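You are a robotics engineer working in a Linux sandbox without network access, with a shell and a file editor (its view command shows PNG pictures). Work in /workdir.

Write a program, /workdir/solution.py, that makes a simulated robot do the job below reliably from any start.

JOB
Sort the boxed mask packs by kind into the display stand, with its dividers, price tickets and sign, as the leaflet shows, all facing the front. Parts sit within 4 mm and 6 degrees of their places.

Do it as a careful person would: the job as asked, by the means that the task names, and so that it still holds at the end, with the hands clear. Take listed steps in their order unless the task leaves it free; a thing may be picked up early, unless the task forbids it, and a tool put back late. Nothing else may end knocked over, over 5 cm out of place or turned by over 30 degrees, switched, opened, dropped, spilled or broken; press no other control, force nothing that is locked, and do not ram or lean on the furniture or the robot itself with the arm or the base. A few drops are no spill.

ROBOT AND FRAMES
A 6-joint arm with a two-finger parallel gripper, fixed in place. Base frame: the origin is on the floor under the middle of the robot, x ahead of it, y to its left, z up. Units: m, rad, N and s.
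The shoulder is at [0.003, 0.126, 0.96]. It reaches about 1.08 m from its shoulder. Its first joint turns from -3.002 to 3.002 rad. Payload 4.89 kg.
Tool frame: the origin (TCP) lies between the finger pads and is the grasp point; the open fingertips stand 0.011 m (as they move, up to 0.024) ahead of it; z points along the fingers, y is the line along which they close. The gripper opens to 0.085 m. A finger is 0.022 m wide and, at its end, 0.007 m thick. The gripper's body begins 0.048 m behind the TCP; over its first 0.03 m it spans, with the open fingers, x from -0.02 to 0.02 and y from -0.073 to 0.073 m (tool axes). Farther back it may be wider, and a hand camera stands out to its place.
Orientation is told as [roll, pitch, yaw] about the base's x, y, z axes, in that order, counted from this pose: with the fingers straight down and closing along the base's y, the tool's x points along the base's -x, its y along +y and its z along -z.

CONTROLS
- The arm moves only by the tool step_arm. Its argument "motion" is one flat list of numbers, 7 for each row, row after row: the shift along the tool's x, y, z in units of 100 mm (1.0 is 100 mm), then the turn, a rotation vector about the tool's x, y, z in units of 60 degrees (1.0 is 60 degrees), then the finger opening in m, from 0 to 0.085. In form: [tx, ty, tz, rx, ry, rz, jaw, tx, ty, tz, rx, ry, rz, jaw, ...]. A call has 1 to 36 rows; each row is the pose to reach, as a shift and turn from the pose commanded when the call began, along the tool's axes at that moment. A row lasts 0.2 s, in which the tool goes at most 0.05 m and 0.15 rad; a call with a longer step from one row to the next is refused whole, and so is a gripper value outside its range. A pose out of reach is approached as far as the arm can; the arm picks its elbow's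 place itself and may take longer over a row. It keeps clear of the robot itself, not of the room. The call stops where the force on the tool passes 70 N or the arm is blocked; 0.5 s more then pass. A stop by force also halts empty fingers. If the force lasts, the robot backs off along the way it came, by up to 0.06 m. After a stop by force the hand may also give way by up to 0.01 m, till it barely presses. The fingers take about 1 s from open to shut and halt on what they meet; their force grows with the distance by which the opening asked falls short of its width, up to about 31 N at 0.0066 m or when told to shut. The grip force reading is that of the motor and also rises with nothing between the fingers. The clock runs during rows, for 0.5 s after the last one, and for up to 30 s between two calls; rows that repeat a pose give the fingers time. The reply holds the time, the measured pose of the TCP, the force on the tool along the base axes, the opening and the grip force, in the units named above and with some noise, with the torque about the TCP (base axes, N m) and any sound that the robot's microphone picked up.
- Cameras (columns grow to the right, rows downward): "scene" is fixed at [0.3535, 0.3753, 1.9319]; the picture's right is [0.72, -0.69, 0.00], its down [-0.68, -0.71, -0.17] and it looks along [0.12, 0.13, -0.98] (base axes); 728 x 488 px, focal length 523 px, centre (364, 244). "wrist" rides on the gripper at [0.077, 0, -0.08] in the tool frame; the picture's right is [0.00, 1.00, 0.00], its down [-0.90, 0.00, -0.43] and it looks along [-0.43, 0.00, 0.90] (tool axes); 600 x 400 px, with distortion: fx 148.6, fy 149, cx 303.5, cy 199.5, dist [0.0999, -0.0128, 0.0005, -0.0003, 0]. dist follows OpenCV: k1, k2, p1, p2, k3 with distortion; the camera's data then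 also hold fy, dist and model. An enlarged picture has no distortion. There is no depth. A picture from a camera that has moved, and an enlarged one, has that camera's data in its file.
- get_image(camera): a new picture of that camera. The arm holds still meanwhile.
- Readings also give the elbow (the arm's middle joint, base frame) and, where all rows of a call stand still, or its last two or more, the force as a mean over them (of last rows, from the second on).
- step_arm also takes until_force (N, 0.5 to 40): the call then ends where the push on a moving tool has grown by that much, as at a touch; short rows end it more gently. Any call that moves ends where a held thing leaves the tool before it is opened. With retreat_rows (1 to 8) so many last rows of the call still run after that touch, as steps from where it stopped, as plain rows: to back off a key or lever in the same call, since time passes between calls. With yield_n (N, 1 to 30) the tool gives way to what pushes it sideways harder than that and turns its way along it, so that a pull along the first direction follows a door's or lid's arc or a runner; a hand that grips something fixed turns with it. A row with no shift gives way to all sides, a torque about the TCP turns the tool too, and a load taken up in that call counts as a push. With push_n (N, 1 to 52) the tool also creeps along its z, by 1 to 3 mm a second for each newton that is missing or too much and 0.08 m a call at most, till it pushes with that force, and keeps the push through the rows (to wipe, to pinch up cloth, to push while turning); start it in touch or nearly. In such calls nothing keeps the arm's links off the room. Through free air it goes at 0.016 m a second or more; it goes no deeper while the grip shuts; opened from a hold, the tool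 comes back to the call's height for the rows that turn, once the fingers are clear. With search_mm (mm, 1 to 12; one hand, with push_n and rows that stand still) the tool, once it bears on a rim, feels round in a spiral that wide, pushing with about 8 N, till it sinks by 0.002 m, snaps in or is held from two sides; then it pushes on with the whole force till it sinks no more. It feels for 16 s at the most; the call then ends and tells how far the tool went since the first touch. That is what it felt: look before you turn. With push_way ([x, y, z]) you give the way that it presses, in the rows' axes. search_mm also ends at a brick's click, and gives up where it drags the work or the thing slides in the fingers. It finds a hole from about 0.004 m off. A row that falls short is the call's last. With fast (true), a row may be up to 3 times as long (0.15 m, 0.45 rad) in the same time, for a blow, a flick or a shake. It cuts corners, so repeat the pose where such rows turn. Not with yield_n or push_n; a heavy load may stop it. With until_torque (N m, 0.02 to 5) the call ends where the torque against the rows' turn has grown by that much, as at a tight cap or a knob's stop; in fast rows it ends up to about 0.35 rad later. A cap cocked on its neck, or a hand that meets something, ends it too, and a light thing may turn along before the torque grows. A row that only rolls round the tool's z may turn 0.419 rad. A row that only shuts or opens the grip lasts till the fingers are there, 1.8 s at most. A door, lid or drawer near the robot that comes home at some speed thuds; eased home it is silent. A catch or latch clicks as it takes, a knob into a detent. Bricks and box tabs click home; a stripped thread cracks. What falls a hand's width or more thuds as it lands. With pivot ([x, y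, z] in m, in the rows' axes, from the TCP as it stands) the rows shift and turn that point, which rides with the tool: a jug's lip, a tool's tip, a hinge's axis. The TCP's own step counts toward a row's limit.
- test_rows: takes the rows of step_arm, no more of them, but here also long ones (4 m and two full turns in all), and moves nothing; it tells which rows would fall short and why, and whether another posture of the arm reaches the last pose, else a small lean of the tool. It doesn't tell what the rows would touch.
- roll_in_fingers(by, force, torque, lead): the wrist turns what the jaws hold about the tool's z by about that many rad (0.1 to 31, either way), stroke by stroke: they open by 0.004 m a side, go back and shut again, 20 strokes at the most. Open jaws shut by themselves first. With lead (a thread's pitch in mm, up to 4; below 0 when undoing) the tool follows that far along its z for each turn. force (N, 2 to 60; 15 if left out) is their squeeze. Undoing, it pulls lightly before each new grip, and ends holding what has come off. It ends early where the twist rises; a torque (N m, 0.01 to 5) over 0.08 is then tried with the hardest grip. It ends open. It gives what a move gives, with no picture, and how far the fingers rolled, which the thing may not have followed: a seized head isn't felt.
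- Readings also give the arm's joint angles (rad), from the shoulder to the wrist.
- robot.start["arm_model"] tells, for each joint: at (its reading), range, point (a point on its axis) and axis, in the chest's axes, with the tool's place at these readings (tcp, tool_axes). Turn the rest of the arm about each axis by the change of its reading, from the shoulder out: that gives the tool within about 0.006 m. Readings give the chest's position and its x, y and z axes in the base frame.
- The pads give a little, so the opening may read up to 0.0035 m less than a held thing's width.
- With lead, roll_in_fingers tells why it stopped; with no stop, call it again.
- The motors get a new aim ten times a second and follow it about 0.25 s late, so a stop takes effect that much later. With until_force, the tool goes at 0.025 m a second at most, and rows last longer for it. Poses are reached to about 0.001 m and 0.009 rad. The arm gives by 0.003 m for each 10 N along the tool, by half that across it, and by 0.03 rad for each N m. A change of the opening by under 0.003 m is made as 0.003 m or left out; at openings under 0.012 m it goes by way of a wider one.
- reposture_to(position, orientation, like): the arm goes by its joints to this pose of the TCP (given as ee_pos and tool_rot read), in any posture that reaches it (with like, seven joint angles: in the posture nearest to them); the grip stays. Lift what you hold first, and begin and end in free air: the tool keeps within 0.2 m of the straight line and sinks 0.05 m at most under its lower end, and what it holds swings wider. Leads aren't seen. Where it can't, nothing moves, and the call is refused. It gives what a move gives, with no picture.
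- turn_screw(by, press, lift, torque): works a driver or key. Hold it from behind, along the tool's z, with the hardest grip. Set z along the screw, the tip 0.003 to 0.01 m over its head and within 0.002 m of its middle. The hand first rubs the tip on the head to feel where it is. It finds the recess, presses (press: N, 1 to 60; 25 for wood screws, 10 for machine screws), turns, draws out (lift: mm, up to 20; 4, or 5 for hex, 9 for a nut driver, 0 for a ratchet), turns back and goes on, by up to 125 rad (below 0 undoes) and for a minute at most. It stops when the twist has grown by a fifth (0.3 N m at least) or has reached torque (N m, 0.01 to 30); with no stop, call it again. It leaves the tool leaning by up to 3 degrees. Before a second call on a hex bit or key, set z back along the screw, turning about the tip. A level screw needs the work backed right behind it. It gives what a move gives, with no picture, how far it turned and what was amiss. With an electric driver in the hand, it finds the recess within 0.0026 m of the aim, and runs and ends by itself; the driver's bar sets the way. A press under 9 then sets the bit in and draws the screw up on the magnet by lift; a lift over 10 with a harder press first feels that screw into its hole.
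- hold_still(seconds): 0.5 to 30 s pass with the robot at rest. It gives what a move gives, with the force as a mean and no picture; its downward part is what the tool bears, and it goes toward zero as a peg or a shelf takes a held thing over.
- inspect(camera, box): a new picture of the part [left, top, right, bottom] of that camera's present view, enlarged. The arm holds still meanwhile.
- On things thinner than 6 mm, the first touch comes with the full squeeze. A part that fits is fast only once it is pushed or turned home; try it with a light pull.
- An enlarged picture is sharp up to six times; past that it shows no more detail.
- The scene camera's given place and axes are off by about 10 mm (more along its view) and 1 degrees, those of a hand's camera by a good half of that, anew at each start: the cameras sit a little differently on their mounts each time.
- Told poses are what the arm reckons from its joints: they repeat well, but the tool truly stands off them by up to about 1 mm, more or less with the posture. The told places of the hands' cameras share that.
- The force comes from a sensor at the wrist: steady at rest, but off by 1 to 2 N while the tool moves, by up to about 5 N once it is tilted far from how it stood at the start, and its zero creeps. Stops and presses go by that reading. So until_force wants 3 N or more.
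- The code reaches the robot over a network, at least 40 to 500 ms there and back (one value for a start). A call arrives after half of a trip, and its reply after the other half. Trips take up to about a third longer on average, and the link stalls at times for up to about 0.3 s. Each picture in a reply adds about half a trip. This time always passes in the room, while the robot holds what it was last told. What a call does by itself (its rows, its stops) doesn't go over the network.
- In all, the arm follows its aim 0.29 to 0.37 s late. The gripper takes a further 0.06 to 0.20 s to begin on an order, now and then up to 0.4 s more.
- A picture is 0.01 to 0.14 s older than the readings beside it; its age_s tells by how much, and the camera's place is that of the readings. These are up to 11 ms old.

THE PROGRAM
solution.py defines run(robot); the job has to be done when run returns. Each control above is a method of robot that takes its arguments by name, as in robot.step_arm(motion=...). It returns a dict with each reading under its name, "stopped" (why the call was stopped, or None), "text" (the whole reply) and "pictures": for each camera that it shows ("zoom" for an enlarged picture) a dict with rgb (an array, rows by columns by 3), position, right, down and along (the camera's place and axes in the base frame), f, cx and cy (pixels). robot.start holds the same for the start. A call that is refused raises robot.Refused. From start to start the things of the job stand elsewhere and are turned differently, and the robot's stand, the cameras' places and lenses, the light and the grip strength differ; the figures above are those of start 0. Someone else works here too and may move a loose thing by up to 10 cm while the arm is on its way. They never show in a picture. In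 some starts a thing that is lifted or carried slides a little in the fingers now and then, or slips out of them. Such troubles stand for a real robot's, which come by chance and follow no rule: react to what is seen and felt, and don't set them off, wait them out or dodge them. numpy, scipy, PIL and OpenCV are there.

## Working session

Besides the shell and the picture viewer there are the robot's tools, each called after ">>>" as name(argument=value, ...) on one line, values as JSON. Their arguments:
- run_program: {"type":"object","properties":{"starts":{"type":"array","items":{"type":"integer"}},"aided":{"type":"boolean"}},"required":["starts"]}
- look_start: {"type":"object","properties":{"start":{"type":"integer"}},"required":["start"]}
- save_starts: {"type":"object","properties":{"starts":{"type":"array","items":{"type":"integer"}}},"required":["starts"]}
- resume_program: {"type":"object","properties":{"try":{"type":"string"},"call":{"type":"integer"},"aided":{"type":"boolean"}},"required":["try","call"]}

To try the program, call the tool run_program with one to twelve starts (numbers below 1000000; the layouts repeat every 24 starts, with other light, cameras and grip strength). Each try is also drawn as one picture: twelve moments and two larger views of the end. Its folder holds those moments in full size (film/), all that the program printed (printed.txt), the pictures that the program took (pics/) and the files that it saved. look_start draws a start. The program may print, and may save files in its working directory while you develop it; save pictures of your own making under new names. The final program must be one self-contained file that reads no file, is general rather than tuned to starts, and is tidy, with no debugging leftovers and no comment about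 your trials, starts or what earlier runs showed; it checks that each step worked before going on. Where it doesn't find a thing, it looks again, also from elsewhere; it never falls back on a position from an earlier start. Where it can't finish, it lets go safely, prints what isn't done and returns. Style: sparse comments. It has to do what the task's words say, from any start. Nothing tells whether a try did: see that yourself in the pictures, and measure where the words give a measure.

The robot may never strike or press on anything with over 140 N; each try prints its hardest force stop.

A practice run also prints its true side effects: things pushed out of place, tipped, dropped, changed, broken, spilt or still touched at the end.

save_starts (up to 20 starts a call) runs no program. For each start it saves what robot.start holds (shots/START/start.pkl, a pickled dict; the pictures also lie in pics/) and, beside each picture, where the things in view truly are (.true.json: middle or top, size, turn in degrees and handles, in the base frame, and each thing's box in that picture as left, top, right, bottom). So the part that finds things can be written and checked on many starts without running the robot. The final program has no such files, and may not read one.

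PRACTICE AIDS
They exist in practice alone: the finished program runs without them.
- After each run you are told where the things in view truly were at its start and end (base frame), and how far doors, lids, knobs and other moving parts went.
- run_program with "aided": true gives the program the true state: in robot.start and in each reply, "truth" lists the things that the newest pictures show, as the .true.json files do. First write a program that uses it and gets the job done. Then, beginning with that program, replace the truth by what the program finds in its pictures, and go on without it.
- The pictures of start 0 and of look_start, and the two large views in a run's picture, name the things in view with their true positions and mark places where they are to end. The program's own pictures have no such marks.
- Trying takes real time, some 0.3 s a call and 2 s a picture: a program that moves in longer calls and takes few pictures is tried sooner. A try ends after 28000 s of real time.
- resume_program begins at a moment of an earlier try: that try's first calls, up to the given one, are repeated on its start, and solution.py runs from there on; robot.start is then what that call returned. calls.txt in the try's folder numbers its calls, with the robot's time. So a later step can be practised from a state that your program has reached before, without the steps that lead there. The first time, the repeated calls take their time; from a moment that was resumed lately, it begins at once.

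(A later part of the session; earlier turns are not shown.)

```bash
cd /workdir; cat dev/p1_geo.py dev/p3_arm.py
```

```text
"""Fills the mask display stand in the order of its leaflet."""
import functools
import itertools

import cv2
import numpy as np
from scipy.ndimage import gaussian_filter1d, maximum_filter1d, median_filter
from scipy.optimize import least_squares
from scipy.spatial.transform import Rotation

MM = 0.001
DEG = np.pi / 180
TABLE = 0.74
KINDS = ("cloth", "kids", "pale", "pink")
LANE = 102.1
POCKETS = ((-35, 8), (3, 30), (41, 52))

inv = np.linalg.inv
norm = np.linalg.norm


# Geometry

def pose(shift=(0, 0, 0), turn=(0, 0, 0)):
    T = np.eye(4)
    T[:3, :3] = Rotation.from_rotvec(turn).as_matrix()
    T[:3, 3] = shift
    return T


def spot(x=0, y=0, z=0, yaw=0):
    """A pose from millimetres and a turn about z."""
    return pose(np.array([x, y, z]) * MM, (0, 0, yaw))


def twist(T):
    return np.r_[T[:3, 3], Rotation.from_matrix(T[:3, :3]).as_rotvec()]


def apply(T, points):
    return np.asarray(points) @ T[:3, :3].T + T[:3, 3]


def raised(T, height):
    return pose((0, 0, height)) @ T


def turned_about(T, point, turn):
    return pose(point, turn) @ pose(-np.asarray(point)) @ T


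def yaw_of(T):
    return np.arctan2(-T[0, 1], T[1, 1])


def level(T, height=TABLE):
    return pose((T[0, 3], T[1, 3], height), (0, 0, yaw_of(T)))


def rect(x0, x1, y0, y1, z):
    return [(x0, y0, z), (x1, y0, z), (x1, y1, z), (x0, y1, z)]


class Shape:
    """Convex solids and the edges that show on them; given in mm, kept in m."""

    def __init__(self):
        self.solids, self.faces, self.edges, self.holes = [], [], [], []

    def outline(self, ring):
        ring = np.array(ring) * MM
        self.edges += list(zip(ring, np.roll(ring, -1, 0)))
        return self

    def hole(self, *bounds):
        self.holes.append(np.array(rect(*bounds)) * MM)
        return self.outline(rect(*bounds))

    def loft(self, *rings):
        for ring in rings:
            self.outline(ring)
        rings = np.array(rings, float) * MM
        faces = [rings[0], rings[-1]]
        for a, b in zip(rings, rings[1:]):
            faces += [np.array([a[i - 1], a[i], b[i], b[i - 1]]) for i in range(len(a))]
            self.edges += list(zip(a, b))
        planes = []
        for face in faces:
            n = np.cross(face, np.roll(face, -1, 0)).sum(0)
            n *= np.sign(n @ (face.mean(0) - rings.mean((0, 1)))) / norm(n)
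            planes.append([*n, -n @ face.mean(0)])
        self.solids.append(np.array(planes))
        self.faces += faces
        return self

    def box(self, x0, x1, y0, y1, z0, z1):
        return self.loft(rect(x0, x1, y0, y1, z0), rect(x0, x1, y0, y1, z1))

    def along_x(self, x0, x1, profile):
        return self.loft(*[[(x, y, z) for y, z in profile] for x in (x0, x1)])

    def along_y(self, y0, y1, profile):
        return self.loft(*[[(x, y, z) for x, z in profile] for y in (y0, y1)])

    def corners(self):
        return np.unique(np.concatenate(self.faces), axis=0)

    def middle(self):
        return (self.corners.min(0) + self.corners.max(0)) / 2

    def edge_points(self):
        """Points every few mm along the edges, with the edges' directions."""
        points, directions = [], []
        for a, b in self.edges:
            count = max(1, int(norm(b - a) / (4 * MM)))
            points += [a + (b - a) * (i + 0.5) / count for i in range(count)]
            directions += [(b - a) / norm(b - a)] * count
        return np.array(points), np.array(directions)

    def face_points(self):
        rng, points = np.random.default_rng(0), []
        for face in self.faces:
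            for b, c in zip(face[1:], face[2:]):
                area = np.cross(b - face[0], c - face[0]) * (1, 1, 3)
                count = rng.poisson(norm(area) / (12 * MM) ** 2)
                points.append(rng.dirichlet((1, 1, 1), count) @ [face[0], b, c])
        return np.concatenate(points)

    def points(self):
        faces = self.face_points
        for hole in self.holes:
            faces = faces[((faces < hole.min(0) - MM) | (faces > hole.max(0) + MM)).any(1)]
        return np.r_[self.edge_points[0], faces]

    def hides(self, eye, points):
        out = np.zeros(len(points), bool)
        for planes in self.solids:
            a = planes[:, :3] @ eye + planes[:, 3] + 0.3 * MM
            b = points @ planes[:, :3].T + planes[:, 3] + 0.3 * MM
            t = a / np.where(a == b, 1e-12, a - b)
            enter = np.where(a > 0, np.where(b < 0, t, 2.0), 0.0).max(1)
            leave = np.where((a <= 0) & (b > 0), t, 1.0).min(1)
            out |= enter < leave
        return out

    def gap(self, points):
        """Least distance of the points from the solids, below zero inside."""
        return min((points @ s[:, :3].T + s[:, 3]).max(1).min(initial=1.0) for s in self.solids)


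def stand_shape():
    s = Shape().box(-206.5, 206.5, -90.7, 90.7, 0, 8)
    for side in (-1, 1):
        s.along_x(side * 202.8, side * 206.5, [(-54, 8), (60, 8), (60, 100), (-54, 52)])
    s.along_x(-202.8, 202.8, [(-54, 8), (-45.5, 8), (-45.5, 39), (-47.4, 42), (-54, 42)])
    s.along_x(-202.8, 202.8, [(60, 8), (51.5, 8), (51.5, 83), (53.4, 86), (60, 86)])
    for lane in range(4):
        x0 = max((lane - 2) * LANE + 2.1, -202.8)
        x1 = min((lane - 1) * LANE - 2.1, 202.8)
        for y, floor in POCKETS[:2]:
            s.loft(rect(x0, x1, y + 10.5, y + 27.5, floor), rect(x0, x1, y + 10.5, y + 27.5, floor + 45),
                   rect(x0 + 2, x1 - 2, y + 12.4, y + 25.6, floor + 48.2))
            s.box(x0, x1, y + 27.5, y + 48.5, 8, floor + 22)
        x = (lane - 1.5) * LANE
        s.hole(x - 30.2, x + 30.2, -84.1, -77.9, 21)
    s.box(-200.3, 200.3, -89, -73, 8, 21)
    return s.box(-24, 24, 74, 90, 8, 190).hole(-16.3, 16.3, 77.3, 86.7, 190)


def rack_shape():
    s = Shape().box(-180.3, 180.3, -50.2, 50.2, 0, 4.5)
    s.box(-175, 175, -46.8, -29.2, 4.5, 16.8).box(-175, 175, -8.8, 8.8, 4.5, 24.8)
    for x in (-135, -45, 45, 135):
        s.hole(x - 30.7, x + 30.7, -41.4, -34.6, 16.8)
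    for x in (-120, 0, 120):
        s.hole(x - 50.2, x + 50.2, -3.5, 3.5, 24.8)
    return s.box(-40, 40, 29.3, 46.7, 4.5, 33.3)


def tray_shape():
    s = Shape().box(-55, 55, -130, 130, 0, 42)
    for y in np.arange(-2.5, 3) * 43:
        s.hole(-51, 51, y - 12.2, y + 12.2, 42)
    return s


@functools.lru_cache(None)
def finger_shape(opening_mm):
    s, half = Shape(), opening_mm / 2
    tip = fingertip(opening_mm * MM) / MM
    for side in (-1, 1):
        def ring(width, inner, outer, z):
            return rect(-width, width, side * inner, side * outer, z)
        s.loft(ring(11, half, half + 7, tip), ring(11, half, half + 13, tip - 37))
        s.loft(ring(14, half + 1, half + 13, tip - 37), ring(14, half + 1, half + 30, tip - 49))
        s.loft(ring(20, half + 2, half + 30, tip - 49), ring(20, 5, 70, -62))
    return s.box(-20, 20, -73, 73, -78, -62).box(-20, 20, -42, 42, -62, -48)


def fingertip(opening):
    """How far the fingertips stand ahead of the TCP."""
    return np.sqrt(0.0575 ** 2 - (opening / 2 - 0.0055) ** 2) - 0.033


STAND, RACK, TRAY = stand_shape(), rack_shape(), tray_shape()
PACK = Shape().box(-46.8, 46.8, -8.8, 8.8, 0, 135)
DIVIDER = Shape().along_y(-1.5, 1.5, [(-47.4, 0), (47.4, 0), (47.4, 108.3), (40, 113), (-47.4, 70)])
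TICKET = Shape().box(-27.8, 27.8, -1.4, 1.4, 0, 43.8)
UPSIDE_DOWN = turned_about(np.eye(4), TICKET.middle, (0, np.pi, 0))
SIGN = Shape().box(-100, 100, -1.9, 1.9, 25.8, 84.8).box(-13, 13, -1.9, 1.9, 0, 25.8)
PALM = Shape().box(-38, 38, -70, 70, -95, -78).box(-42, 42, -45, 45, -190, -95)
PALM.box(-47, 0, -25, 25, -110, -83).box(38, 102, -22, 22, -118, -68)


class Thing:
    """A shape whose pose is kept relative to whatever carries it. Its front is its -y side."""

    def __init__(self, name, shape, paint, parent=None, local=np.eye(4)):
        self.name, self.shape, self.paint = name, shape, paint
        self.parent, self.local = parent, local
        self.colour, self.tumbled = None, False

    @property
    def T(self):
        return self.local if self.parent is None else self.parent.T @ self.local

    @T.setter
    def T(self, T):
        self.local = T if self.parent is None else inv(self.parent.T) @ T

    @property
    def corners(self):
        return apply(self.T, self.shape.corners)


# Moving

DOWN = pose(turn=(0, np.pi, 0))
CAMERA = spot(77, 0, -79.4, 90 * DEG) @ pose(turn=(-0.445, 0, 0))
CLEAR = TABLE + 0.21
SPAN = 0.8145


class Trouble(Exception):
    """A step did not work."""


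class Moved(Trouble):
    """A holder has been found anew."""


class Arm:
    def __init__(self, robot, stand):
        self.robot, self.stand, start = robot, stand, robot.start
        self.shoulder = np.add(start["chest position"], start["arm_model"]["point"][0])
        self.hand = Thing("hand", finger_shape(85), None)
        self.offset, self.jaw, self.top, self.berth = np.zeros(3), 0.085, CLEAR, 0.0
        self.note(start)

    def note(self, reply):
        turn = Rotation.from_euler("xyz", reply["tool_rot"]).as_rotvec()
        self.hand.T = pose(self.offset + reply["ee_pos"], turn) @ DOWN
        self.width = reply["gripper_width"]
        self.hand.shape = finger_shape(round(self.width / MM))

    def wrist(self, position, axis):
        """The centres of the three wrist joints, from the hand inward."""
        last = position - 0.2417 * axis
        x, y, _ = last - self.shoulder
        bearing = np.arctan2(y, x) - np.arcsin(min(0.127 / np.hypot(x, y), 1))
        side = np.array([-np.sin(bearing), np.cos(bearing), 0])
        link = np.cross(axis, side)
        middle = last - 0.1 * link / norm(link)
        return np.array([last, middle, middle - 0.127 * side])

    def span(self, T):
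        return norm(self.wrist(T[:3, 3], T[:3, 2])[2] - self.shoulder)

    def cramped(self, T):
        """Whether the wrist is so near the shoulder that the arm would meet the robot's body."""
        x, y, z = self.wrist(T[:3, 3], T[:3, 2])[2] - self.shoulder
        least = np.interp(z, (-0.25, -0.08, 0.15, 0.2, 0.3, 0.4), (0.34, 0.185, 0.185, 0.228, 0.272, 0.295))
        return np.hypot(x, y) < least + self.berth

    def roll(self, T):
        """The angle of the last joint."""
        last, middle, _ = self.wrist(T[:3, 3], T[:3, 2])
        return np.arctan2((last - middle) @ T[:3, 1], (middle - last) @ T[:3, 0])

    def rolled(self, position, axis, roll):
        last, middle, _ = self.wrist(position, axis)
        link = (last - middle) / 0.1
        x = -np.cos(roll) * link - np.sin(roll) * np.cross(axis, link)
        return pose(position, Rotation.from_matrix(np.stack([x, np.cross(axis, x), axis], 1)).as_rotvec())

    def leaned(self, T, pivot):
        """The pose, leaned about the pivot toward the stand's front as far as the reach needs."""
        for lean in np.arange(0, 0.9, 0.005):
            leaning = turned_about(T, pivot, lean * self.stand.T[:3, 0])
            if self.span(leaning) <= SPAN:
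                break
        return leaning

    def roomy(self, T):
        """The pose, shifted away from the robot as far as the arm needs."""
        while self.cramped(T) and norm(T[:2, 3]) < 0.7:
            T = pose(0.01 * T[:3, 3] * (1, 1, 0) / norm(T[:2, 3])) @ T
        return T

    def lowest(self, T, outline):
        """The lowest point of the hand, the wrist and an outline given in the tool's frame."""
        points = np.r_[apply(T, outline), apply(T, PALM.corners), self.wrist(T[:3, 3], T[:3, 2]) - (0, 0, 0.06)]
        return points[points[:, 2].argmin()]

    def shaft(self, T, outline, top=None):
        """Poses from this one straight up, until everything is above the top."""
        foot = apply(T, outline)
        foot = foot[foot[:, 2] < foot[:, 2].min() + 0.01].mean(0)
        poses, height = [T], 0
        while (missing := (top or self.top) - self.lowest(poses[-1], outline)[2]) > 0.1 * MM:
            height += min(missing, 0.025)
            poses.append(self.leaned(raised(T, height), foot + (0, 0, height)))
        return poses

    def flight(self, goal, outline):
        """Poses to the goal that keep everything above the top and the last joint in its range."""
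        up, down = self.shaft(self.hand.T, outline), self.shaft(goal, outline)[::-1]
        a, b, across = up[-1], down[0], []
        rolls = self.roll(a), self.roll(b)
        count = int(max(norm(b[:3, 3] - a[:3, 3]) / 0.04,
                        np.hypot(rolls[1] - rolls[0], norm(b[:3, 2] - a[:3, 2])) / 0.1)) + 1
        for share in np.arange(1, count) / count:
            T = self.roomy(a + share * (b - a))
            T = self.rolled(T[:3, 3], T[:3, 2] / norm(T[:3, 2]), np.interp(share, (0, 1), rolls))
            across.append(self.shaft(self.leaned(T, self.lowest(T, outline)), outline)[-1])
        return up[1:] + across + down

    def clearance(self, T, opening, points):
        """How near the hand and wrist come to the points."""
        lowest = self.lowest(T, finger_shape(opening).corners)[2]
        if self.span(T) > SPAN or self.cramped(T) or abs(self.roll(T)) > 2.95 or lowest < TABLE:
            return -1.0
        points = points[points[:, 2] > lowest - 0.01]
        local = apply(inv(T), points)
        local = local[(np.abs(local[:, :2]) < (0.115, 0.085)).all(1)]
        wrist = min(norm(points - joint, axis=1).min(initial=1) for joint in self.wrist(T[:3, 3], T[:3, 2]))
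        return min(finger_shape(opening).gap(local), PALM.gap(local) - 4 * MM, wrist - 0.075)

    def move(self, poses, stride=0.04, **stops):
        """Goes through the poses; tells whether it came to the last."""
        rows, last = [], self.hand.T
        for T in poses:
            step = twist(inv(last) @ T)
            count = int(max(norm(step[:3]) / stride, norm(step[3:]) / 0.13)) + 1
            rows += [last @ pose(*np.split(step * (i + 1) / count, 2)) for i in range(count)]
            last = T
        rows.append(last)
        while rows:
            steps = [twist(inv(self.hand.T) @ T) for T in rows[:36]]
            steps = list(itertools.takewhile(lambda step: norm(step[3:]) < 2.8, steps))
            motion = [[*step[:3] * 10, *step[3:] / (60 * DEG), self.jaw] for step in steps]
            reply = self.robot.step_arm(motion=np.ravel(motion).tolist(), **stops)
            self.note(reply)
            short = norm(self.hand.T[:3, 3] - rows[len(steps) - 1][:3, 3]) > 0.005
            if short and "robot's body" in reply["text"]:
                self.berth += 0.015
            if reply["stopped"] or short and (stops or len(rows) == 1 or "out of reach" in reply["text"]):
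                return False
            rows = rows[len(steps) - short:]
        return True

    def set_jaw(self, opening):
        self.jaw = float(opening)
        self.note(self.robot.step_arm(motion=[0, 0, 0, 0, 0, 0, self.jaw] * 2))

    def picture(self, points):
        """An enlarged picture from the hand's camera that holds these points."""
        lens = self.robot.start["pictures"]["wrist"]
        p = apply(inv(self.hand.T @ CAMERA), points)
        xy = np.clip(p[:, :2] / np.maximum(p[:, 2:], 0.01), (-1.3, -1.1), (1.3, 1.1))
        r2 = (xy ** 2).sum(1, keepdims=True)
        uv = lens["f"] * xy * (1 + lens["dist"][0] * r2 + lens["dist"][1] * r2 ** 2) + (lens["cx"], lens["cy"])
        size = np.array(lens["rgb"].shape[1::-1])
        half = size / 2 * np.clip(1.12 * (np.ptp(uv, axis=0) / size).max(), 1 / 6, 0.8)
        middle = np.clip((uv.min(0) + uv.max(0)) / 2, half, size - half)
        box = np.r_[middle - half, middle + half].round().astype(int).tolist()
        picture = self.robot.inspect(camera="wrist", box=box)["pictures"]["zoom"]
        # The camera's place, not the joints' reckoning, is what all that is seen is measured from.
        told = camera_pose(picture) @ inv(CAMERA)
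        self.offset += told[:3, 3] - self.hand.T[:3, 3]
        self.hand.T = told
        return picture
```

```bash
cd /workdir; cat dev/p2_see.py
```

```text
# Seeing

# Log colour against the table's: brightness, red over green, blue over green.
PAINTS = {
    "table": (0, 0, 0), "stand": (-0.85, -0.11, 0.19), "rack": (-0.35, -0.02, 0.03),
    "wood": (-0.55, 0.27, -0.3), "divider": (-0.4, 0.08, -0.7), "sign": (-0.45, -0.3, 0.35),
    "cloth": (-0.88, 0.01, 0.03), "kids": (-0.35, -0.62, -0.18), "pale": (0.15, 0, 0.04),
    "pink": (-0.05, 0.55, 0.35),
}


def log_colour(rgb):
    r, g, b = np.moveaxis(np.log(np.asarray(rgb, np.float32) + 8), -1, 0)
    return np.stack([(r + g + b) / 3, r - g, b - g], -1)


def camera_pose(picture):
    axes = np.stack([picture["right"], picture["down"], picture["along"]], 1)
    return pose(picture["position"], Rotation.from_matrix(axes).as_rotvec())


class View:
    """An undistorted picture, with the things that may hide something in it."""

    def __init__(self, picture, things, mount=np.eye(4)):
        self.rgb, self.things = picture["rgb"], things
        self.f, self.centre = picture["f"], np.array([picture["cx"], picture["cy"]]) - 0.5
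        self.size = np.array(self.rgb.shape[1::-1])
        self.told = camera_pose(picture)
        self.T = self.told @ mount
        self.smooth = cv2.GaussianBlur(np.sqrt(self.rgb.astype(np.float32) + 4), (0, 0), 0.7)

    def project(self, points, T=np.eye(4)):
        p = apply(inv(self.T) @ T, points)
        return self.f * p[..., :2] / np.maximum(p[..., 2:], 1e-3) + self.centre

    def unhidden(self, points, things=None):
        free = np.ones(len(points), bool)
        for thing in self.things if things is None else things:
            back = inv(thing.T)
            free[free] = ~thing.shape.hides(apply(back, self.T[:3, 3]), apply(back, points[free]))
        return free

    def shows(self, points, things=None):
        uv = self.project(points)
        seen = ((uv > 5) & (uv < self.size - 6)).all(1)
        seen[seen] = self.unhidden(points[seen], things)
        return seen

    def sample(self, image, uv):
        flat = uv.reshape(len(uv), -1, 2).astype(np.float32)
        values = cv2.remap(image, flat, None, cv2.INTER_LINEAR, borderMode=cv2.BORDER_REPLICATE)
        return values.reshape(uv.shape[:-1] + image.shape[2:])

    def blind(self):
        """The picture's border and what the gripper and its load cover."""
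        mask = np.pad(np.zeros(self.size[::-1] - 2, np.uint8), 1, constant_values=1)
        for thing in self.things:
            for face in thing.shape.faces if (thing.parent or thing).name == "hand" else ():
                cv2.fillConvexPoly(mask, np.clip(self.project(face, thing.T), -5000, 5000).astype(np.int32), 1)
        return mask > 0

    def colours(self):
        colours = log_colour(cv2.GaussianBlur(self.rgb, (0, 0), 1))
        colours[self.blind] = np.median(colours[~self.blind], 0)
        return colours

    def edge_peaks(self, uv, normals, reach):
        """Offsets along the normals, and the strength of the edge that lies at each."""
        offsets = np.arange(-np.ceil(reach) - 1, np.ceil(reach) + 1.1, 0.5)
        across = offsets[:, None, None] * normals[:, None, None]
        along = np.arange(-3, 4, 1.5)[:, None] * (normals[:, ::-1] * (1, -1))[:, None, None]
        strip = self.sample(self.smooth, uv[:, None, None] + across + along).mean(2)
        slope = norm(strip[:, 2:] - strip[:, :-2], axis=2)
        a, b, c = slope[:, :-2], slope[:, 1:-1], slope[:, 2:]
        peak = (b >= a) & (b > c) & (b > 0.2)
        exact = offsets[2:-2] + np.where(peak, 0.25 * (a - c) / np.minimum(a - 2 * b + c, -1e-6), 0)
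        return exact, np.where(peak, b / (b + 0.5), 0)

    def nearest_edges(self, uv, normals, reach):
        offsets, strength = self.edge_peaks(uv, normals, reach)
        merit = strength * np.exp(-2 * (offsets / reach) ** 2)
        rows, best = np.arange(len(uv)), merit.argmax(1)
        return offsets[rows, best], strength[rows, best]


def likeness(colours, others, spread):
    off = (colours - np.float32(others)) / np.float32(spread)
    return 1 / (1 + np.einsum("...i,...i", off, off))


def paint_cost(colours, paint):
    """How unlike the paint the colours are, from 0 to 1."""
    spread = 0.113 + 0.424 * norm(PAINTS[paint][1:])
    return 1 - likeness(colours, PAINTS[paint], (0.354 if paint == "table" else 0.495, spread, spread))


def paint_patches(view, group, count):
    """Points that show on the table beside a holder, on it and on its parts, in its frame."""
    rng, holder = np.random.default_rng(0), group[0]
    low, high = holder.shape.corners.min(0), holder.shape.corners.max(0)
    rim = np.c_[rng.uniform(low[:2] - 0.02, high[:2] + 0.02, (1500, 2)), np.zeros(1500)]
    rim = rim[((rim < low - 0.004) | (rim > high + 0.004))[:, :2].any(1)]
    patches = [("table", apply(holder.T, rim))]
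    for thing in group:
        points = apply(thing.T, thing.shape.face_points)
        patches.append((thing.paint, points[points[:, 2] > TABLE + MM]))
    patches = [(paint, points[view.unhidden(points, group)]) for paint, points in patches]
    total = sum(len(points) ** 0.7 for _, points in patches)
    return [(paint, apply(inv(holder.T), rng.permutation(points)[:1 + int(count * len(points) ** 0.7 / total)]))
            for paint, points in patches if len(points)]


def colour_misfit(view, patches, places, yaw):
    total = 0
    for paint, points in patches:
        uv = view.project(places[:, None] + apply(spot(yaw=yaw), points))
        u, v = np.moveaxis(np.clip(uv + 0.5, 0, view.size - 1).astype(int), -1, 0)
        colours, blind = view.colours[v, u], view.blind[v, u]
        if paint == "table":
            table = np.median(colours, 1, keepdims=True)
        off_table = paint_cost(colours - table, "table")
        costs = [off_table if paint == "table" else (paint_cost(colours - table, option) + 1 - off_table) / 2
                 for option in (KINDS if paint == "any" else [paint])]
        total += np.min([np.where(blind, 0.5, cost).sum(1) for cost in costs], 0)
    return total / sum(len(points) for _, points in patches)


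def sweep_colours(view, group, radius, swing):
    """Shifts and turns a holder to where the picture's colours suit it best; gives the misfit."""
    holder = group[0]
    for step, turn, count in ((0.012, 6 * DEG, 160), (0.005, 2 * DEG, 500), (0.0015, 0.7 * DEG, 800)):
        patches = paint_patches(view, group, count)
        steps = np.arange(-round(radius / step), round(radius / step) + 1) * step
        places = holder.T[:3, 3] + [(x, y, 0) for x in steps for y in steps if np.hypot(x, y) < radius + step]
        found = []
        for yaw in yaw_of(holder.T) + np.arange(-round(swing / turn), round(swing / turn) + 1) * turn:
            misfit = colour_misfit(view, patches, places, yaw)
            found.append((misfit.min(), yaw, *places[misfit.argmin()]))
        misfit, yaw, *place = min(found)
        holder.T = pose(place, (0, 0, yaw))
        radius, swing = 4 * step, 2 * turn
    return misfit


def wood_spots(view, centre):
    """The two places on the table round which most wood shows."""
    steps = np.arange(-0.7, 0.7, 0.004)
    grid = np.stack(np.meshgrid(centre[0] + steps, centre[1] + steps, [TABLE + 0.03]), -1)[:, :, 0]
    colours = view.sample(view.colours, view.project(grid))
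    colours -= np.median(colours[100:-100, 100:-100], (0, 1))
    wood = (np.abs(colours[..., 1] - 0.3) < 0.11) & (np.abs(colours[..., 2] + 0.33) < 0.14)
    density = cv2.GaussianBlur(wood.astype(np.float32), (0, 0), 16)
    for _ in range(2):
        best = grid.reshape(-1, 3)[density.argmax()]
        density[norm(grid - best, axis=2) < 0.25] = 0
        yield best - (0, 0, 0.03)


def edge_probes(view, group, frame):
    """The group's edge points that show, in the given frame, and their normals in the picture."""
    points = np.concatenate([apply(t.T, t.shape.edge_points[0]) for t in group])
    directions = np.concatenate([t.shape.edge_points[1] @ t.T[:3, :3].T for t in group])
    seen = view.shows(points)
    points, directions = points[seen], directions[seen]
    run = view.project(points + MM * directions) - view.project(points)
    length = norm(run, axis=1)
    keep = length > 0.2 * np.median(length) if len(length) else []
    return apply(inv(frame), points[keep]), (run[:, ::-1] * (1, -1) / length[:, None])[keep]


def edge_rates(view, frame, points, normals):
    """Pixels across each edge for a unit of each of the frame's six motions."""
    uv = view.project(points, frame)
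    moved = [view.project(points, frame @ pose(d[:3], d[3:])) for d in 1e-5 * np.eye(6)]
    return uv, np.stack([((m - uv) * normals).sum(1) * 1e5 for m in moved], 1)


def best_step(probes, frame, sweep):
    """The motion on a grid that lays the most probes on edges."""
    chosen = []
    for view, points, normals in probes:
        uv, rates = edge_rates(view, frame, points, normals)
        share = (rates ** 2 / (rates ** 2).sum(0).clip(1e-9))[:, sweep > 0].sum(1) + 1e-9
        rows = np.random.default_rng(0).choice(len(uv), 300 // len(probes), p=share / share.sum())
        chosen.append((view, uv[rows], normals[rows], rates[rows]))
    rates = np.concatenate([rates for *_, rates in chosen])
    counts = np.ceil(sweep * np.percentile(np.abs(rates), 90, axis=0) / 1.5)
    coarse = max(1, (np.prod(2 * counts + 1) / 1e5) ** (1 / (sweep > 0).sum()))
    counts = np.ceil(counts / coarse).astype(int)
    grid = np.array(list(itertools.product(*[np.arange(-n, n + 1) * s / max(n, 1) for n, s in zip(counts, sweep)])))
    reach = min(np.ceil((np.abs(rates) @ sweep).max()) + 2, 120)
    response = np.concatenate([view.edge_peaks(uv, normals, reach)[1] for view, uv, normals, _ in chosen])
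    response = gaussian_filter1d(response, 2.2 * coarse, axis=1)
    middle, rows = response.shape[1] // 2, np.arange(len(rates))
    score = np.concatenate([
        response[rows, np.clip(2 * part @ rates.T + middle + 0.5, 0, 2 * middle).astype(int)].sum(1)
        for part in np.array_split(grid, len(grid) // 5000 + 1)])
    return grid[(score * (1 - 0.02 * ((grid / sweep.clip(1e-9)) ** 2).sum(1))).argmax()]


def align(views, group, sweep, slack, pivot=np.eye(4)):
    """Moves group[0] so that the group's edges lie on the pictures'; gives the share that do.

    sweep (how far to search) and slack (how far to trust the old pose) are in mm and degrees,
    along and about the axes of the pivot, a frame given in the thing's own.
    """
    units = np.repeat((MM, DEG), 3)
    sweep, slack = units * sweep, units * slack
    thing, start, free = group[0], group[0].T @ pivot, slack > 0

    def showing():
        probes = [(view, *edge_probes(view, group, thing.T @ pivot)) for view in views]
        return [probe for probe in probes if len(probe[1]) >= 12]

    if not (probes := showing()):
        return 0.0
    step = best_step(probes, start, sweep)
    thing.T = start @ pose(step[:3], step[3:]) @ inv(pivot)
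    if not (probes := showing()):
        return 0.0
    for reach in (4, 3, 2.5, 2, 2):
        found = []
        for view, points, normals in probes:
            uv, rates = edge_rates(view, thing.T @ pivot, points, normals)
            found.append((rates, *view.nearest_edges(uv, normals, reach)))
        rates, offsets, strength = map(np.concatenate, zip(*found))
        weighted = rates[:, free].T * strength / (1 + (3 * offsets / reach) ** 2)
        prior = slack[free] ** -2
        step[free] += np.linalg.solve(weighted @ rates[:, free] + np.diag(prior),
                                      weighted @ offsets - prior * step[free])
        thing.T = start @ pose(step[:3], step[3:]) @ inv(pivot)
    weights = rates[:, sweep > 0] ** 2
    return float((((strength > 0) & (np.abs(offsets) < 1.5)) @ weights / weights.sum(0).clip(1e-9)).min())


def near_corners(part):
    """The upper and lower corner of a held part's narrow side on the camera's side."""
    corners = part.shape.corners
    end = corners[np.sign(part.local[0, 0]) * corners[:, 0] > corners[:, 0].max() - MM] * (1, 0, 1)
    return end[[end[:, 2].argmax(), end[:, 2].argmin()]]


def slid(held, down, turn):
    """The motion, in the tool's frame, of a held part that slides toward its foot and turns about the pads."""
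    return turned_about(np.eye(4), (0, 0, 0.008), (0, turn, 0)) @ pose(-down * held[:3, 2])


def gauge_slide(views, part, held):
    """How far a part has slid and turned from where it was held, from its near corners against several backgrounds.

    Going outward from the fingers, the part is plain but for the crease at its upper corner, and ends in an edge.
    """
    hand, pixel = part.parent.T, 1 / views[0].f
    eye, corners = apply(inv(hand), views[0].T[:3, 3]), apply(held, near_corners(part))
    downs, turns = np.arange(-2, 28, 0.5) * MM, np.arange(-45, 45, 0.1) * DEG
    sunk = corners - downs[:, None, None] * held[:3, 2]
    rays = np.stack([apply(slid(held, 0, turn), sunk) for turn in turns], 1) - eye
    creases, feet = np.moveaxis(np.arctan2(rays[..., 0], rays[..., 2]), -1, 0)
    ends, apart = np.maximum(creases, feet), feet - creases > 16 * pixel
    top, foot = np.arctan2((corners - eye)[:, 0], (corners - eye)[:, 2])
    angles = np.arange(top - 0.1, max(top, foot) + 0.35, pixel)
    share = np.clip((angles - top) / max(foot - top, 0.05), 0, 1)
    depth = 1 / np.interp(share, (0, 1), 1 / (corners[:, 2] - eye[2]))
    z = eye[2] + depth
    middle = np.stack([eye[0] + depth * np.tan(angles), np.interp(z, corners[:, 2], corners[:, 1]), z], 1)
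    across = np.linspace(-0.4, 0.4, 21)[:, None] * (0, part.shape.corners[:, 1].max(), 0)
    scores = []
    for veer in np.linspace(-1.5, 1.5, 7):
        line = middle + (0.3 + 0.7 * share[:, None]) * (0, veer * MM, 0)
        strips = np.array([view.sample(view.rgb.astype(np.float32), view.project(line[:, None] + across, hand)).mean(1)
                           for view in views])
        slopes = gaussian_filter1d(strips, 1.5, axis=1, order=1)
        slopes = norm(slopes - median_filter(slopes, (1, 21, 1)), axis=2)
        strength = slopes ** 2 / (slopes ** 2 + max(4 * np.median(slopes), 2) ** 2)
        peaks = np.where(slopes == maximum_filter1d(slopes, 7, axis=1), strength, 0)
        edge = 2.5 * gaussian_filter1d(peaks.mean(0) + peaks.max(0), 2)
        changing = np.ptp(np.log(strips.mean(2) + 8), axis=0)
        clutter = np.cumsum(np.clip(peaks.max(0) - 0.3, 0, 1) + 0.1 * np.clip(changing - 0.3, 0, 0.5))
        before, after = [np.interp(creases + aside * pixel, angles, clutter) for aside in (-7, 7)]
        crease = np.interp(creases, angles, edge, 0, 0) + after - before
        end = 2 * np.interp(ends, angles, edge, 0, 0) - np.interp(ends - 10 * pixel, angles, clutter)
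        scores.append(end + apart * crease)
    rarity = np.log1p((downs[:, None] / 0.005) ** 2) + np.log1p((turns / (1.5 * DEG)) ** 2)
    score = np.max(scores, 0) - 0.12 * rarity
    down, turn = np.unravel_index(score.argmax(), score.shape)
    return slid(held, downs[down], turns[turn]), score.max()


def print_slide(first, view, held):
    """How a ticket has moved in the fingers since the first view, from its print; and how well the prints agree."""
    side = np.sign(apply(inv(held), CAMERA[:3, 3])[1])
    grid = np.stack(np.meshgrid(np.arange(-21, 22, 1.0), [side * 1.4], np.arange(13, 40, 1.5)), -1)[0]
    points = apply(held, grid * MM)

    def prints(view, motions):
        grey = cv2.GaussianBlur(np.log(view.rgb.mean(2, dtype=np.float32) + 8), (0, 0), 2.5)
        uv = view.project(np.array([apply(motion, points) for motion in motions]), view.told @ inv(CAMERA))
        patches = view.sample(grey, uv)
        patches = (patches - patches.mean(1, keepdims=True)).reshape(len(uv), -1)
        return patches / np.hypot(norm(patches, axis=1, keepdims=True), 1)

    pattern, best = prints(first, [np.eye(4)])[0], np.array([0, 0.008, 0])
    for steps, counts in (((1.5, 1, 2), (2, 14, 15)), ((0.5, 0.5, 0.6), (4, 6, 6)), ((0.2, 0.2, 0.2), (3, 4, 4))):
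        tries = best + np.multiply(steps, (MM, MM, DEG)) * list(itertools.product(*[range(-n, n + 1) for n in counts]))
        agreement = prints(view, [pose((x, 0, 0)) @ slid(held, down, turn) for x, down, turn in tries]) @ pattern
        best = tries[(agreement - 0.005 * (tries[:, 0] / MM) ** 2).argmax()]
    return pose((best[0], 0, 0)) @ slid(held, *best[1:]), agreement.max()


def sighting(view, group):
    """Where the edges of a holder, already aligned, lie in a picture."""
    points, normals = edge_probes(view, group, group[0].T)
    uv = view.project(points, group[0].T)
    offsets, strength = view.nearest_edges(uv, normals, 2)
    found = strength > 0.3
    return view, group[0], points[found], normals[found], (uv + offsets[:, None] * normals)[found]


def calibrate(sightings):
    """The camera's error on its mount that, with the holders on the table, explains the sightings."""
    holders = list(dict.fromkeys(holder for _, holder, *_ in sightings))
    starts = [holder.T for holder in holders]

    def errors(q):
        for holder, start, (x, y, yaw) in zip(holders, starts, q[6:].reshape(-1, 3)):
            holder.T = start @ pose((x, y, 0), (0, 0, yaw))
        out = []
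        for view, holder, points, normals, uv in sightings:
            view.T = view.told @ pose(q[:3], q[3:6])
            out.append(((view.project(points, holder.T) - uv) * normals).sum(1))
        return out

    q = least_squares(lambda q: np.concatenate([*errors(q), q[:6] / 0.004]), np.zeros(6 + 3 * len(holders)),
                      loss="soft_l1", f_scale=0.7, x_scale=MM).x
    return pose(q[:3], q[3:6]), [np.median(np.abs(error)) for error in errors(q)]


def face_patch(view, part, xs, ys, zs):
    """Colours on a grid of a part's points, given in mm; NaN where they are hidden."""
    grid = np.stack(np.meshgrid(xs, ys, zs), -1).reshape(-1, 3)
    points = apply(part.T, grid * MM)
    colours = view.sample(view.rgb.astype(np.float32), view.project(points))
    colours[~view.shows(points)] = np.nan
    return colours.reshape(len(ys), len(xs), len(zs), 3)


def base_colour(view, part):
    """The colour of a pack's top, or of a thin part's upper face."""
    x, y, top = part.shape.corners.max(0) / MM
    xs, ys, zs = np.linspace(-0.8 * x, 0.8 * x, 30), np.linspace(-5, 5, 5), [top]
    if part.shape is not PACK:
        ys = [y * np.sign(apply(inv(part.T), view.T[:3, 3])[1])]
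        zs = (70 if part.shape is DIVIDER else top) - np.arange(2, 30)
    colours = face_patch(view, part, xs, ys, zs).reshape(-1, 3)
    colours = colours[~np.isnan(colours[:, 0])]
    return log_colour(np.median(colours, 0) if len(colours) else (0, 0, 0))


def title_contrast(view, pack):
    """How much busier the side that faces the camera is at the title's height than in the blank above it."""
    side = np.sign(apply(inv(pack.T), view.T[:3, 3])[1])
    busy = []
    for top in (130, 120):
        face = face_patch(view, pack, np.arange(-37, 37, 0.5), [side * 8.8], top - np.arange(0, 7.5, 0.5))[0]
        rows = face.reshape(len(face), 3, 5, 3).mean(2)
        detail = gaussian_filter1d(rows, 2, axis=0) - gaussian_filter1d(rows, 10, axis=0)
        busy.append(np.sqrt(np.mean(detail ** 2, (0, 2))))
    return np.nan_to_num(busy[1] / (busy[0].mean() + 0.2)).max()


def name_kinds(parts):
    """Deals the parts out evenly among the kinds, by their colours."""
    share, left = len(parts) // len(KINDS), list(parts)
    for kind, measure in (("kids", (0, -1, 0)), ("pink", (0, 1, 1)), ("cloth", (-1, 0, 0)), ("pale", (1, 0, 0))):
        left.sort(key=lambda part: part.colour @ measure)
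        for _ in range(share):
            left.pop().paint = kind


def print_bands(view, ticket):
    """How busy the side of a ticket that faces the camera is at its foot, its middle and its head."""
    side = np.sign(apply(inv(ticket.T), view.T[:3, 3])[1])
    face = np.log(face_patch(view, ticket, np.arange(-19, 19, 0.5), [side * 1.4], np.arange(44))[0].mean(2) + 8)
    busy = np.std(gaussian_filter1d(face, 1.5, axis=0) - gaussian_filter1d(face, 14, axis=0), axis=0)
    return side, np.array([busy[5:9].mean(), busy[19:26].mean(), busy[35:39].mean()])


def read_ticket(views, ticket):
    """Turns a tumbled ticket's pose to agree with its print, a price with a title above it; tells whether it had to."""
    before = ticket.local
    readings = [print_bands(view, ticket) for view in views]
    readings = [reading for reading in readings if np.isfinite(reading[1][1])]
    if not (ticket.tumbled and readings):
        return False
    side, (foot, middle, head) = min(readings, key=lambda reading: np.isnan(reading[1]).sum())
    dbg("   print", side, np.round([foot, middle, head], 3))
    if (middle > 0.06) != (side < 0):
        ticket.local = ticket.local @ spot(yaw=np.pi)
    if middle > 0.06:
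        ticket.tumbled = not (foot > 5 * head or head > 5 * foot)
        foot, head = np.nan_to_num([foot, head], nan=0.17 * middle)
        if foot > head:
            ticket.local = ticket.local @ UPSIDE_DOWN
    return ticket.local is not before


class Ground:
    """Heights of the things' tops round a place on the table."""

    def __init__(self, things, place):
        self.origin, heights = place[:2] - 0.5, np.full((500, 500), TABLE, np.float32)
        faces = [apply(thing.T, face) for thing in things for face in thing.shape.faces]
        for face in sorted(faces, key=lambda face: face[:, 2].max()):
            cv2.fillConvexPoly(heights, self.cells(face).astype(np.int32), face[:, 2].max())
        self.heights = cv2.erode(heights, np.ones((3, 3)))

    def cells(self, points):
        return ((points[..., :2] - self.origin) / 0.002 + 0.5).astype(int)

    def rise(self, points):
        """How far each set of points has to be raised to rest on the ground."""
        cells = self.cells(points)
        return (self.heights[cells[..., 1], cells[..., 0]] - points[..., 2]).max(-1)

    def settled(self, part):
        """The pose near a lying part's own in which it rests lowest."""
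        if abs(part.T[2, 1]) < 0.5:
            return part.T
        middle, steps = apply(part.T, part.shape.middle), np.arange(-12, 13) * 0.8 * DEG
        poses = [turned_about(part.T, middle, (x, y, 0)) for x in steps for y in steps]
        rises = self.rise(np.array([apply(T, part.shape.points) for T in poses]))
        best = (rises + 0.004 * np.hypot(steps[:, None], steps).ravel()).argmin()
        return raised(poses[best], rises[best]) if abs(rises[best]) < 0.006 else part.T


def standing_poses(views, part, ground, place):
    """Where a part that fell here may have come down on its foot: one pose for each low ledge nearby."""
    poses = []
    for height in np.unique(np.round(ground.heights[225:275, 225:275] / 0.004)) * 0.004:
        part.local = level(place, height)
        if height < TABLE + 0.06 and align(views, [part], (50, 50, 0, 0, 0, 10), (50, 50, 3, 1, 1, 10)) > 0.6:
            poses.append(part.local)
    return poses


def lying_turns(shape):
    """The ways in which a flat part may lie or lean; steeply it leans on one of its edges."""
    even = len(shape.corners) == 8
    for slope, ways, spins in ((0, 1, 24), (14, 8, 24), (30, 8, 24), (48, 24, 4), (68, 24, 4), (88, 24, 4)):
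        for way, spin, side in itertools.product(range(ways), range(spins // (1 + even)), (1,) if even else (1, -1)):
            turn = Rotation.from_euler("zxz", (360 * spin / spins, slope, 360 * way / ways), degrees=True)
            yield pose(turn=turn.as_rotvec()) @ pose(turn=(side * 90 * DEG, 0, 0)) @ pose(-shape.middle)


def lying_poses(views, part, ground, frame, radius):
    """Resting poses round the frame's origin in which the part's colour fills its outline, the likeliest first."""
    shape = part.shape
    step = np.ptp(shape.corners, axis=0)[::2].min() / 9
    steps = np.arange(-radius, radius, step)
    places = apply(frame, [(x, y, 0) for x in steps for y in steps if np.hypot(x, y) < radius])
    points, directions = shape.edge_points
    rim = np.flatnonzero((points[:, 1] > 0) & (np.abs(directions[:, 1]) < 0.5))
    rim = rim[::len(rim) // 20]
    inward = np.cross(directions[rim], (0, 0.8 * step, 0))
    inward *= np.sign((inward * (shape.middle - points[rim])).sum(1, keepdims=True))
    body = np.r_[shape.corners, shape.points[::len(shape.points) // 50]]
    found = []
    for turn in lying_turns(shape):
        turn = pose(turn=(0, 0, yaw_of(frame))) @ turn
        places[:, 2] += ground.rise(places[:, None] + apply(turn, body))
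        face = points[rim] * (1, np.sign(turn[2, 1]), 1)
        probes = places[:, None, None] + apply(turn, [face + inward, face - inward])
        score = 0
        for view in views:
            inside, outside = np.moveaxis(view.sample(view.colours, view.project(probes)), 1, 0)
            mean = inside.mean(1, keepdims=True)
            edge = 1 - likeness(inside, outside, (0.1, 0.06, 0.06))
            plain = likeness(inside, mean, (0.25, 0.15, 0.15))
            score += (edge * plain * likeness(mean, part.colour, (1.2, 0.4, 0.4))).mean(1)
        found.append((score.max(), pose(places[score.argmax()]) @ turn))
    return [T for _, T in sorted(found, key=lambda entry: -entry[0])]
```

```bash
cd /workdir; pkill -f t_route.py; cat tmp/r1.txt; cat dev/t_plan.py; sed -n 1,24p dev/t_lying.py; cat dev/x_drop.py
```

```text
(129, 106) cloth [-97.  62.   4.] tilt 81/82 LATER F-90d41>t>B-34d29>r>F13d25 35s
(129, 111) kids [-50.  81.  14.] tilt 68/69 LATER F90d24>t>F43d30 36s
(129, 120) pale [114.  57.   5.] tilt 98/98 LATER F90d41>t>F43d30 35s
(130, 121) pink [ 11. 101.  27.] tilt 89/90 LATER !!{'table': 112, 'span': 56} 49s
(131, 106) cloth [ 47. -20.  24.] tilt 77/79 F90d41>t>F43d30>r>F13d25 9s
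(131, 126) kids [-134.   75.    2.] tilt 89/90 F-90d41>t>B-34d29>r>F13d22 11s
import pickle,time,sys
exec(''.join(open(f'/workdir/dev/{p}.py').read() for p in ('p1_geo','p2_see','p3_arm','p4_job')))
def dbg(*a): pass
L=pickle.load(open('dev/layouts.pkl','rb'))
def mk(s):
    class R: start=pickle.load(open(f'shots/{s}/start.pkl','rb'))
    j=Job(R)
    for h,(c,y) in zip(j.holders,L[s]): h.T=pose((c[0],c[1],TABLE),(0,0,y*DEG))
    for p,k in zip(j.packs+j.tickets,'kids cloth pale cloth kids cloth pink pale kids pink pale pink kids pink cloth pale'.split()): p.paint=k
    for i in (3,7): j.packs[i].local=j.packs[i].local@spot(yaw=np.pi)
    return j
def route(j,p,seat):
    o=''
    for _ in range(6):
        m=j.next_move(p,seat,0) or j.next_move(p,seat,3)
        if m is None: return o+'!!'
        h,pl,g=m
        o+=(('L' if g[0,0]<0 else 'R')+'%d'%round(-np.arcsin(g[0,2])/0.15)+(lambda x:'@%d'%x if abs(x)>5 else '')(round(1000*(g@(0,0,0.005,1))[0]))) if p.name!='ticket' else ('F' if g[1,0]<0 or g[2,0]>0.9 else 'B')+'%d'%round(np.arctan2(g[1,2],-g[2,2])/DEG)+'d%d'%round(62.9-g[2,3]*1000)
        if h is j.stand: return o+('' if upright(pl) else '/%d'%round(np.arccos(pl[2,2])/DEG))
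        o+='>'+h.name[0]+'>'; p.parent,p.local=h,pl
    return o+'??'
if __name__=='__main__':
  for s in map(int,sys.argv[1:]) if sys.argv[1:] else range(24):
    j=mk(s); o=f'{s}: '; t0=time.time(); seats={}
    for seat,parts in sum(j.steps(),[]):
        parts=sorted((p for p in parts if p not in seats),key=lambda part: (part.local[0, 0] > 0, -norm(part.T[:2, 3])))
        p=next((p for p in parts if j.next_move(p,seat,0)),parts[0]); seats[p]=seat
        r=route(j,p,seat)
        if r not in ('L0','R0'): o+=p.name[0]+(str(j.packs.index(p)) if p in j.packs else '')+r+' '
        p.parent,p.local=j.stand,seat
    print(o,f'{time.time()-t0:.0f}s')
# t_lying.py [RUN]: lying tickets of a run, replanned offline
import sys; a=sys.argv[1:]; sys.argv=["x"]; sys.path.insert(0,'/workdir/dev')
from t_plan import *
import ov,glob,os,collections
def states(run):
    fn=f'/workdir/tmp/lying_{run}.pkl'
    if not os.path.exists(fn):
        out=[]
        for d in sorted(glob.glob(f'/workdir/runs/{run}_*')):
            seen=set(); best={}
            for r in ov.records(d):
                if r[0]=='align' and r[-1][r[2][0]][3] is None and r[2][0]>4 and r[5]>0.85:
                    i=r[2][0]
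                    if i in best and best[i][0]<r[1]-2: continue
                    if i not in best or r[5]>best[i][1]: best[i]=(r[1],r[5],r[-1])
            out+=[(int(d.split('start')[1]),i,b[2]) for i,b in best.items()]
        pickle.dump(out,open(fn,'wb'))
    for s,i,snap in pickle.load(open(fn,'rb')):
        j=mk(s%24)
        for t,(n,sh,paint,par,local) in list(zip(j.things,snap))[1:]: t.paint,t.parent,t.local=paint,None if par is None else j.things[par],local
        p=j.things[i]
        g=Ground([t for t in j.holders+j.parts if t is not p],p.T[:3,3]); p.local=g.settled(p)
        yield s,j,p
def why(j,p):

_rng = np.random.default_rng(int(_time.time() * 1e6) % 1000003); _done = set(); _rise0, _ch0 = Job.rise, Job.check_hold
_P = dict(ticket=0.7, pack=0.0, divider=0.0, sign=0.0); _mode = {}
def _drop(self, part, T, why):
    a = self.arm; _done.add(part); a.move([pose(_rng.normal(0, 0.001, 3)) @ T @ pose(turn=(0, _rng.normal(0, 0.08), 0))])
    a.set_jaw(a.width + 0.012); self.lose(part); raise Trouble(f"DROPPED {part.paint} {why}")
def _rise(self):
    for part in self.group(self.arm.hand)[1:]:
        if part not in _mode: _mode[part] = _rng.choice(('lift', 'lift', 'fly', 'down')) if _rng.random() < _P[part.name] else None
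        if _mode[part] == 'lift' and part not in _done:
            h = _rng.uniform(0.04, 0.18); self.arm.move([raised(self.arm.hand.T, h)]); _drop(self, part, self.arm.hand.T, f'lift{h:.2f}')
    _rise0(self)
def _check(self, part, goal):
    if _mode.get(part) == 'fly' and part not in _done:
        T = self.arm.hand.T; d = (goal[:3, 3] - part.T[:3, 3]) * (1, 1, 0) * _rng.uniform(0.1, 0.9); _drop(self, part, pose(d) @ T, 'fly')
    _ch0(self, part, goal)
    if _mode.get(part) == 'down' and part not in _done:
        h = _rng.uniform(0.04, 0.16); self.arm.move([raised(goal, h) @ inv(part.local)]); _drop(self, part, self.arm.hand.T, f'down{h:.2f}')
Job.rise, Job.check_hold = _rise, _check
_run2 = run
def run(robot):
    _run2(robot); raise RuntimeError('stress build')
```

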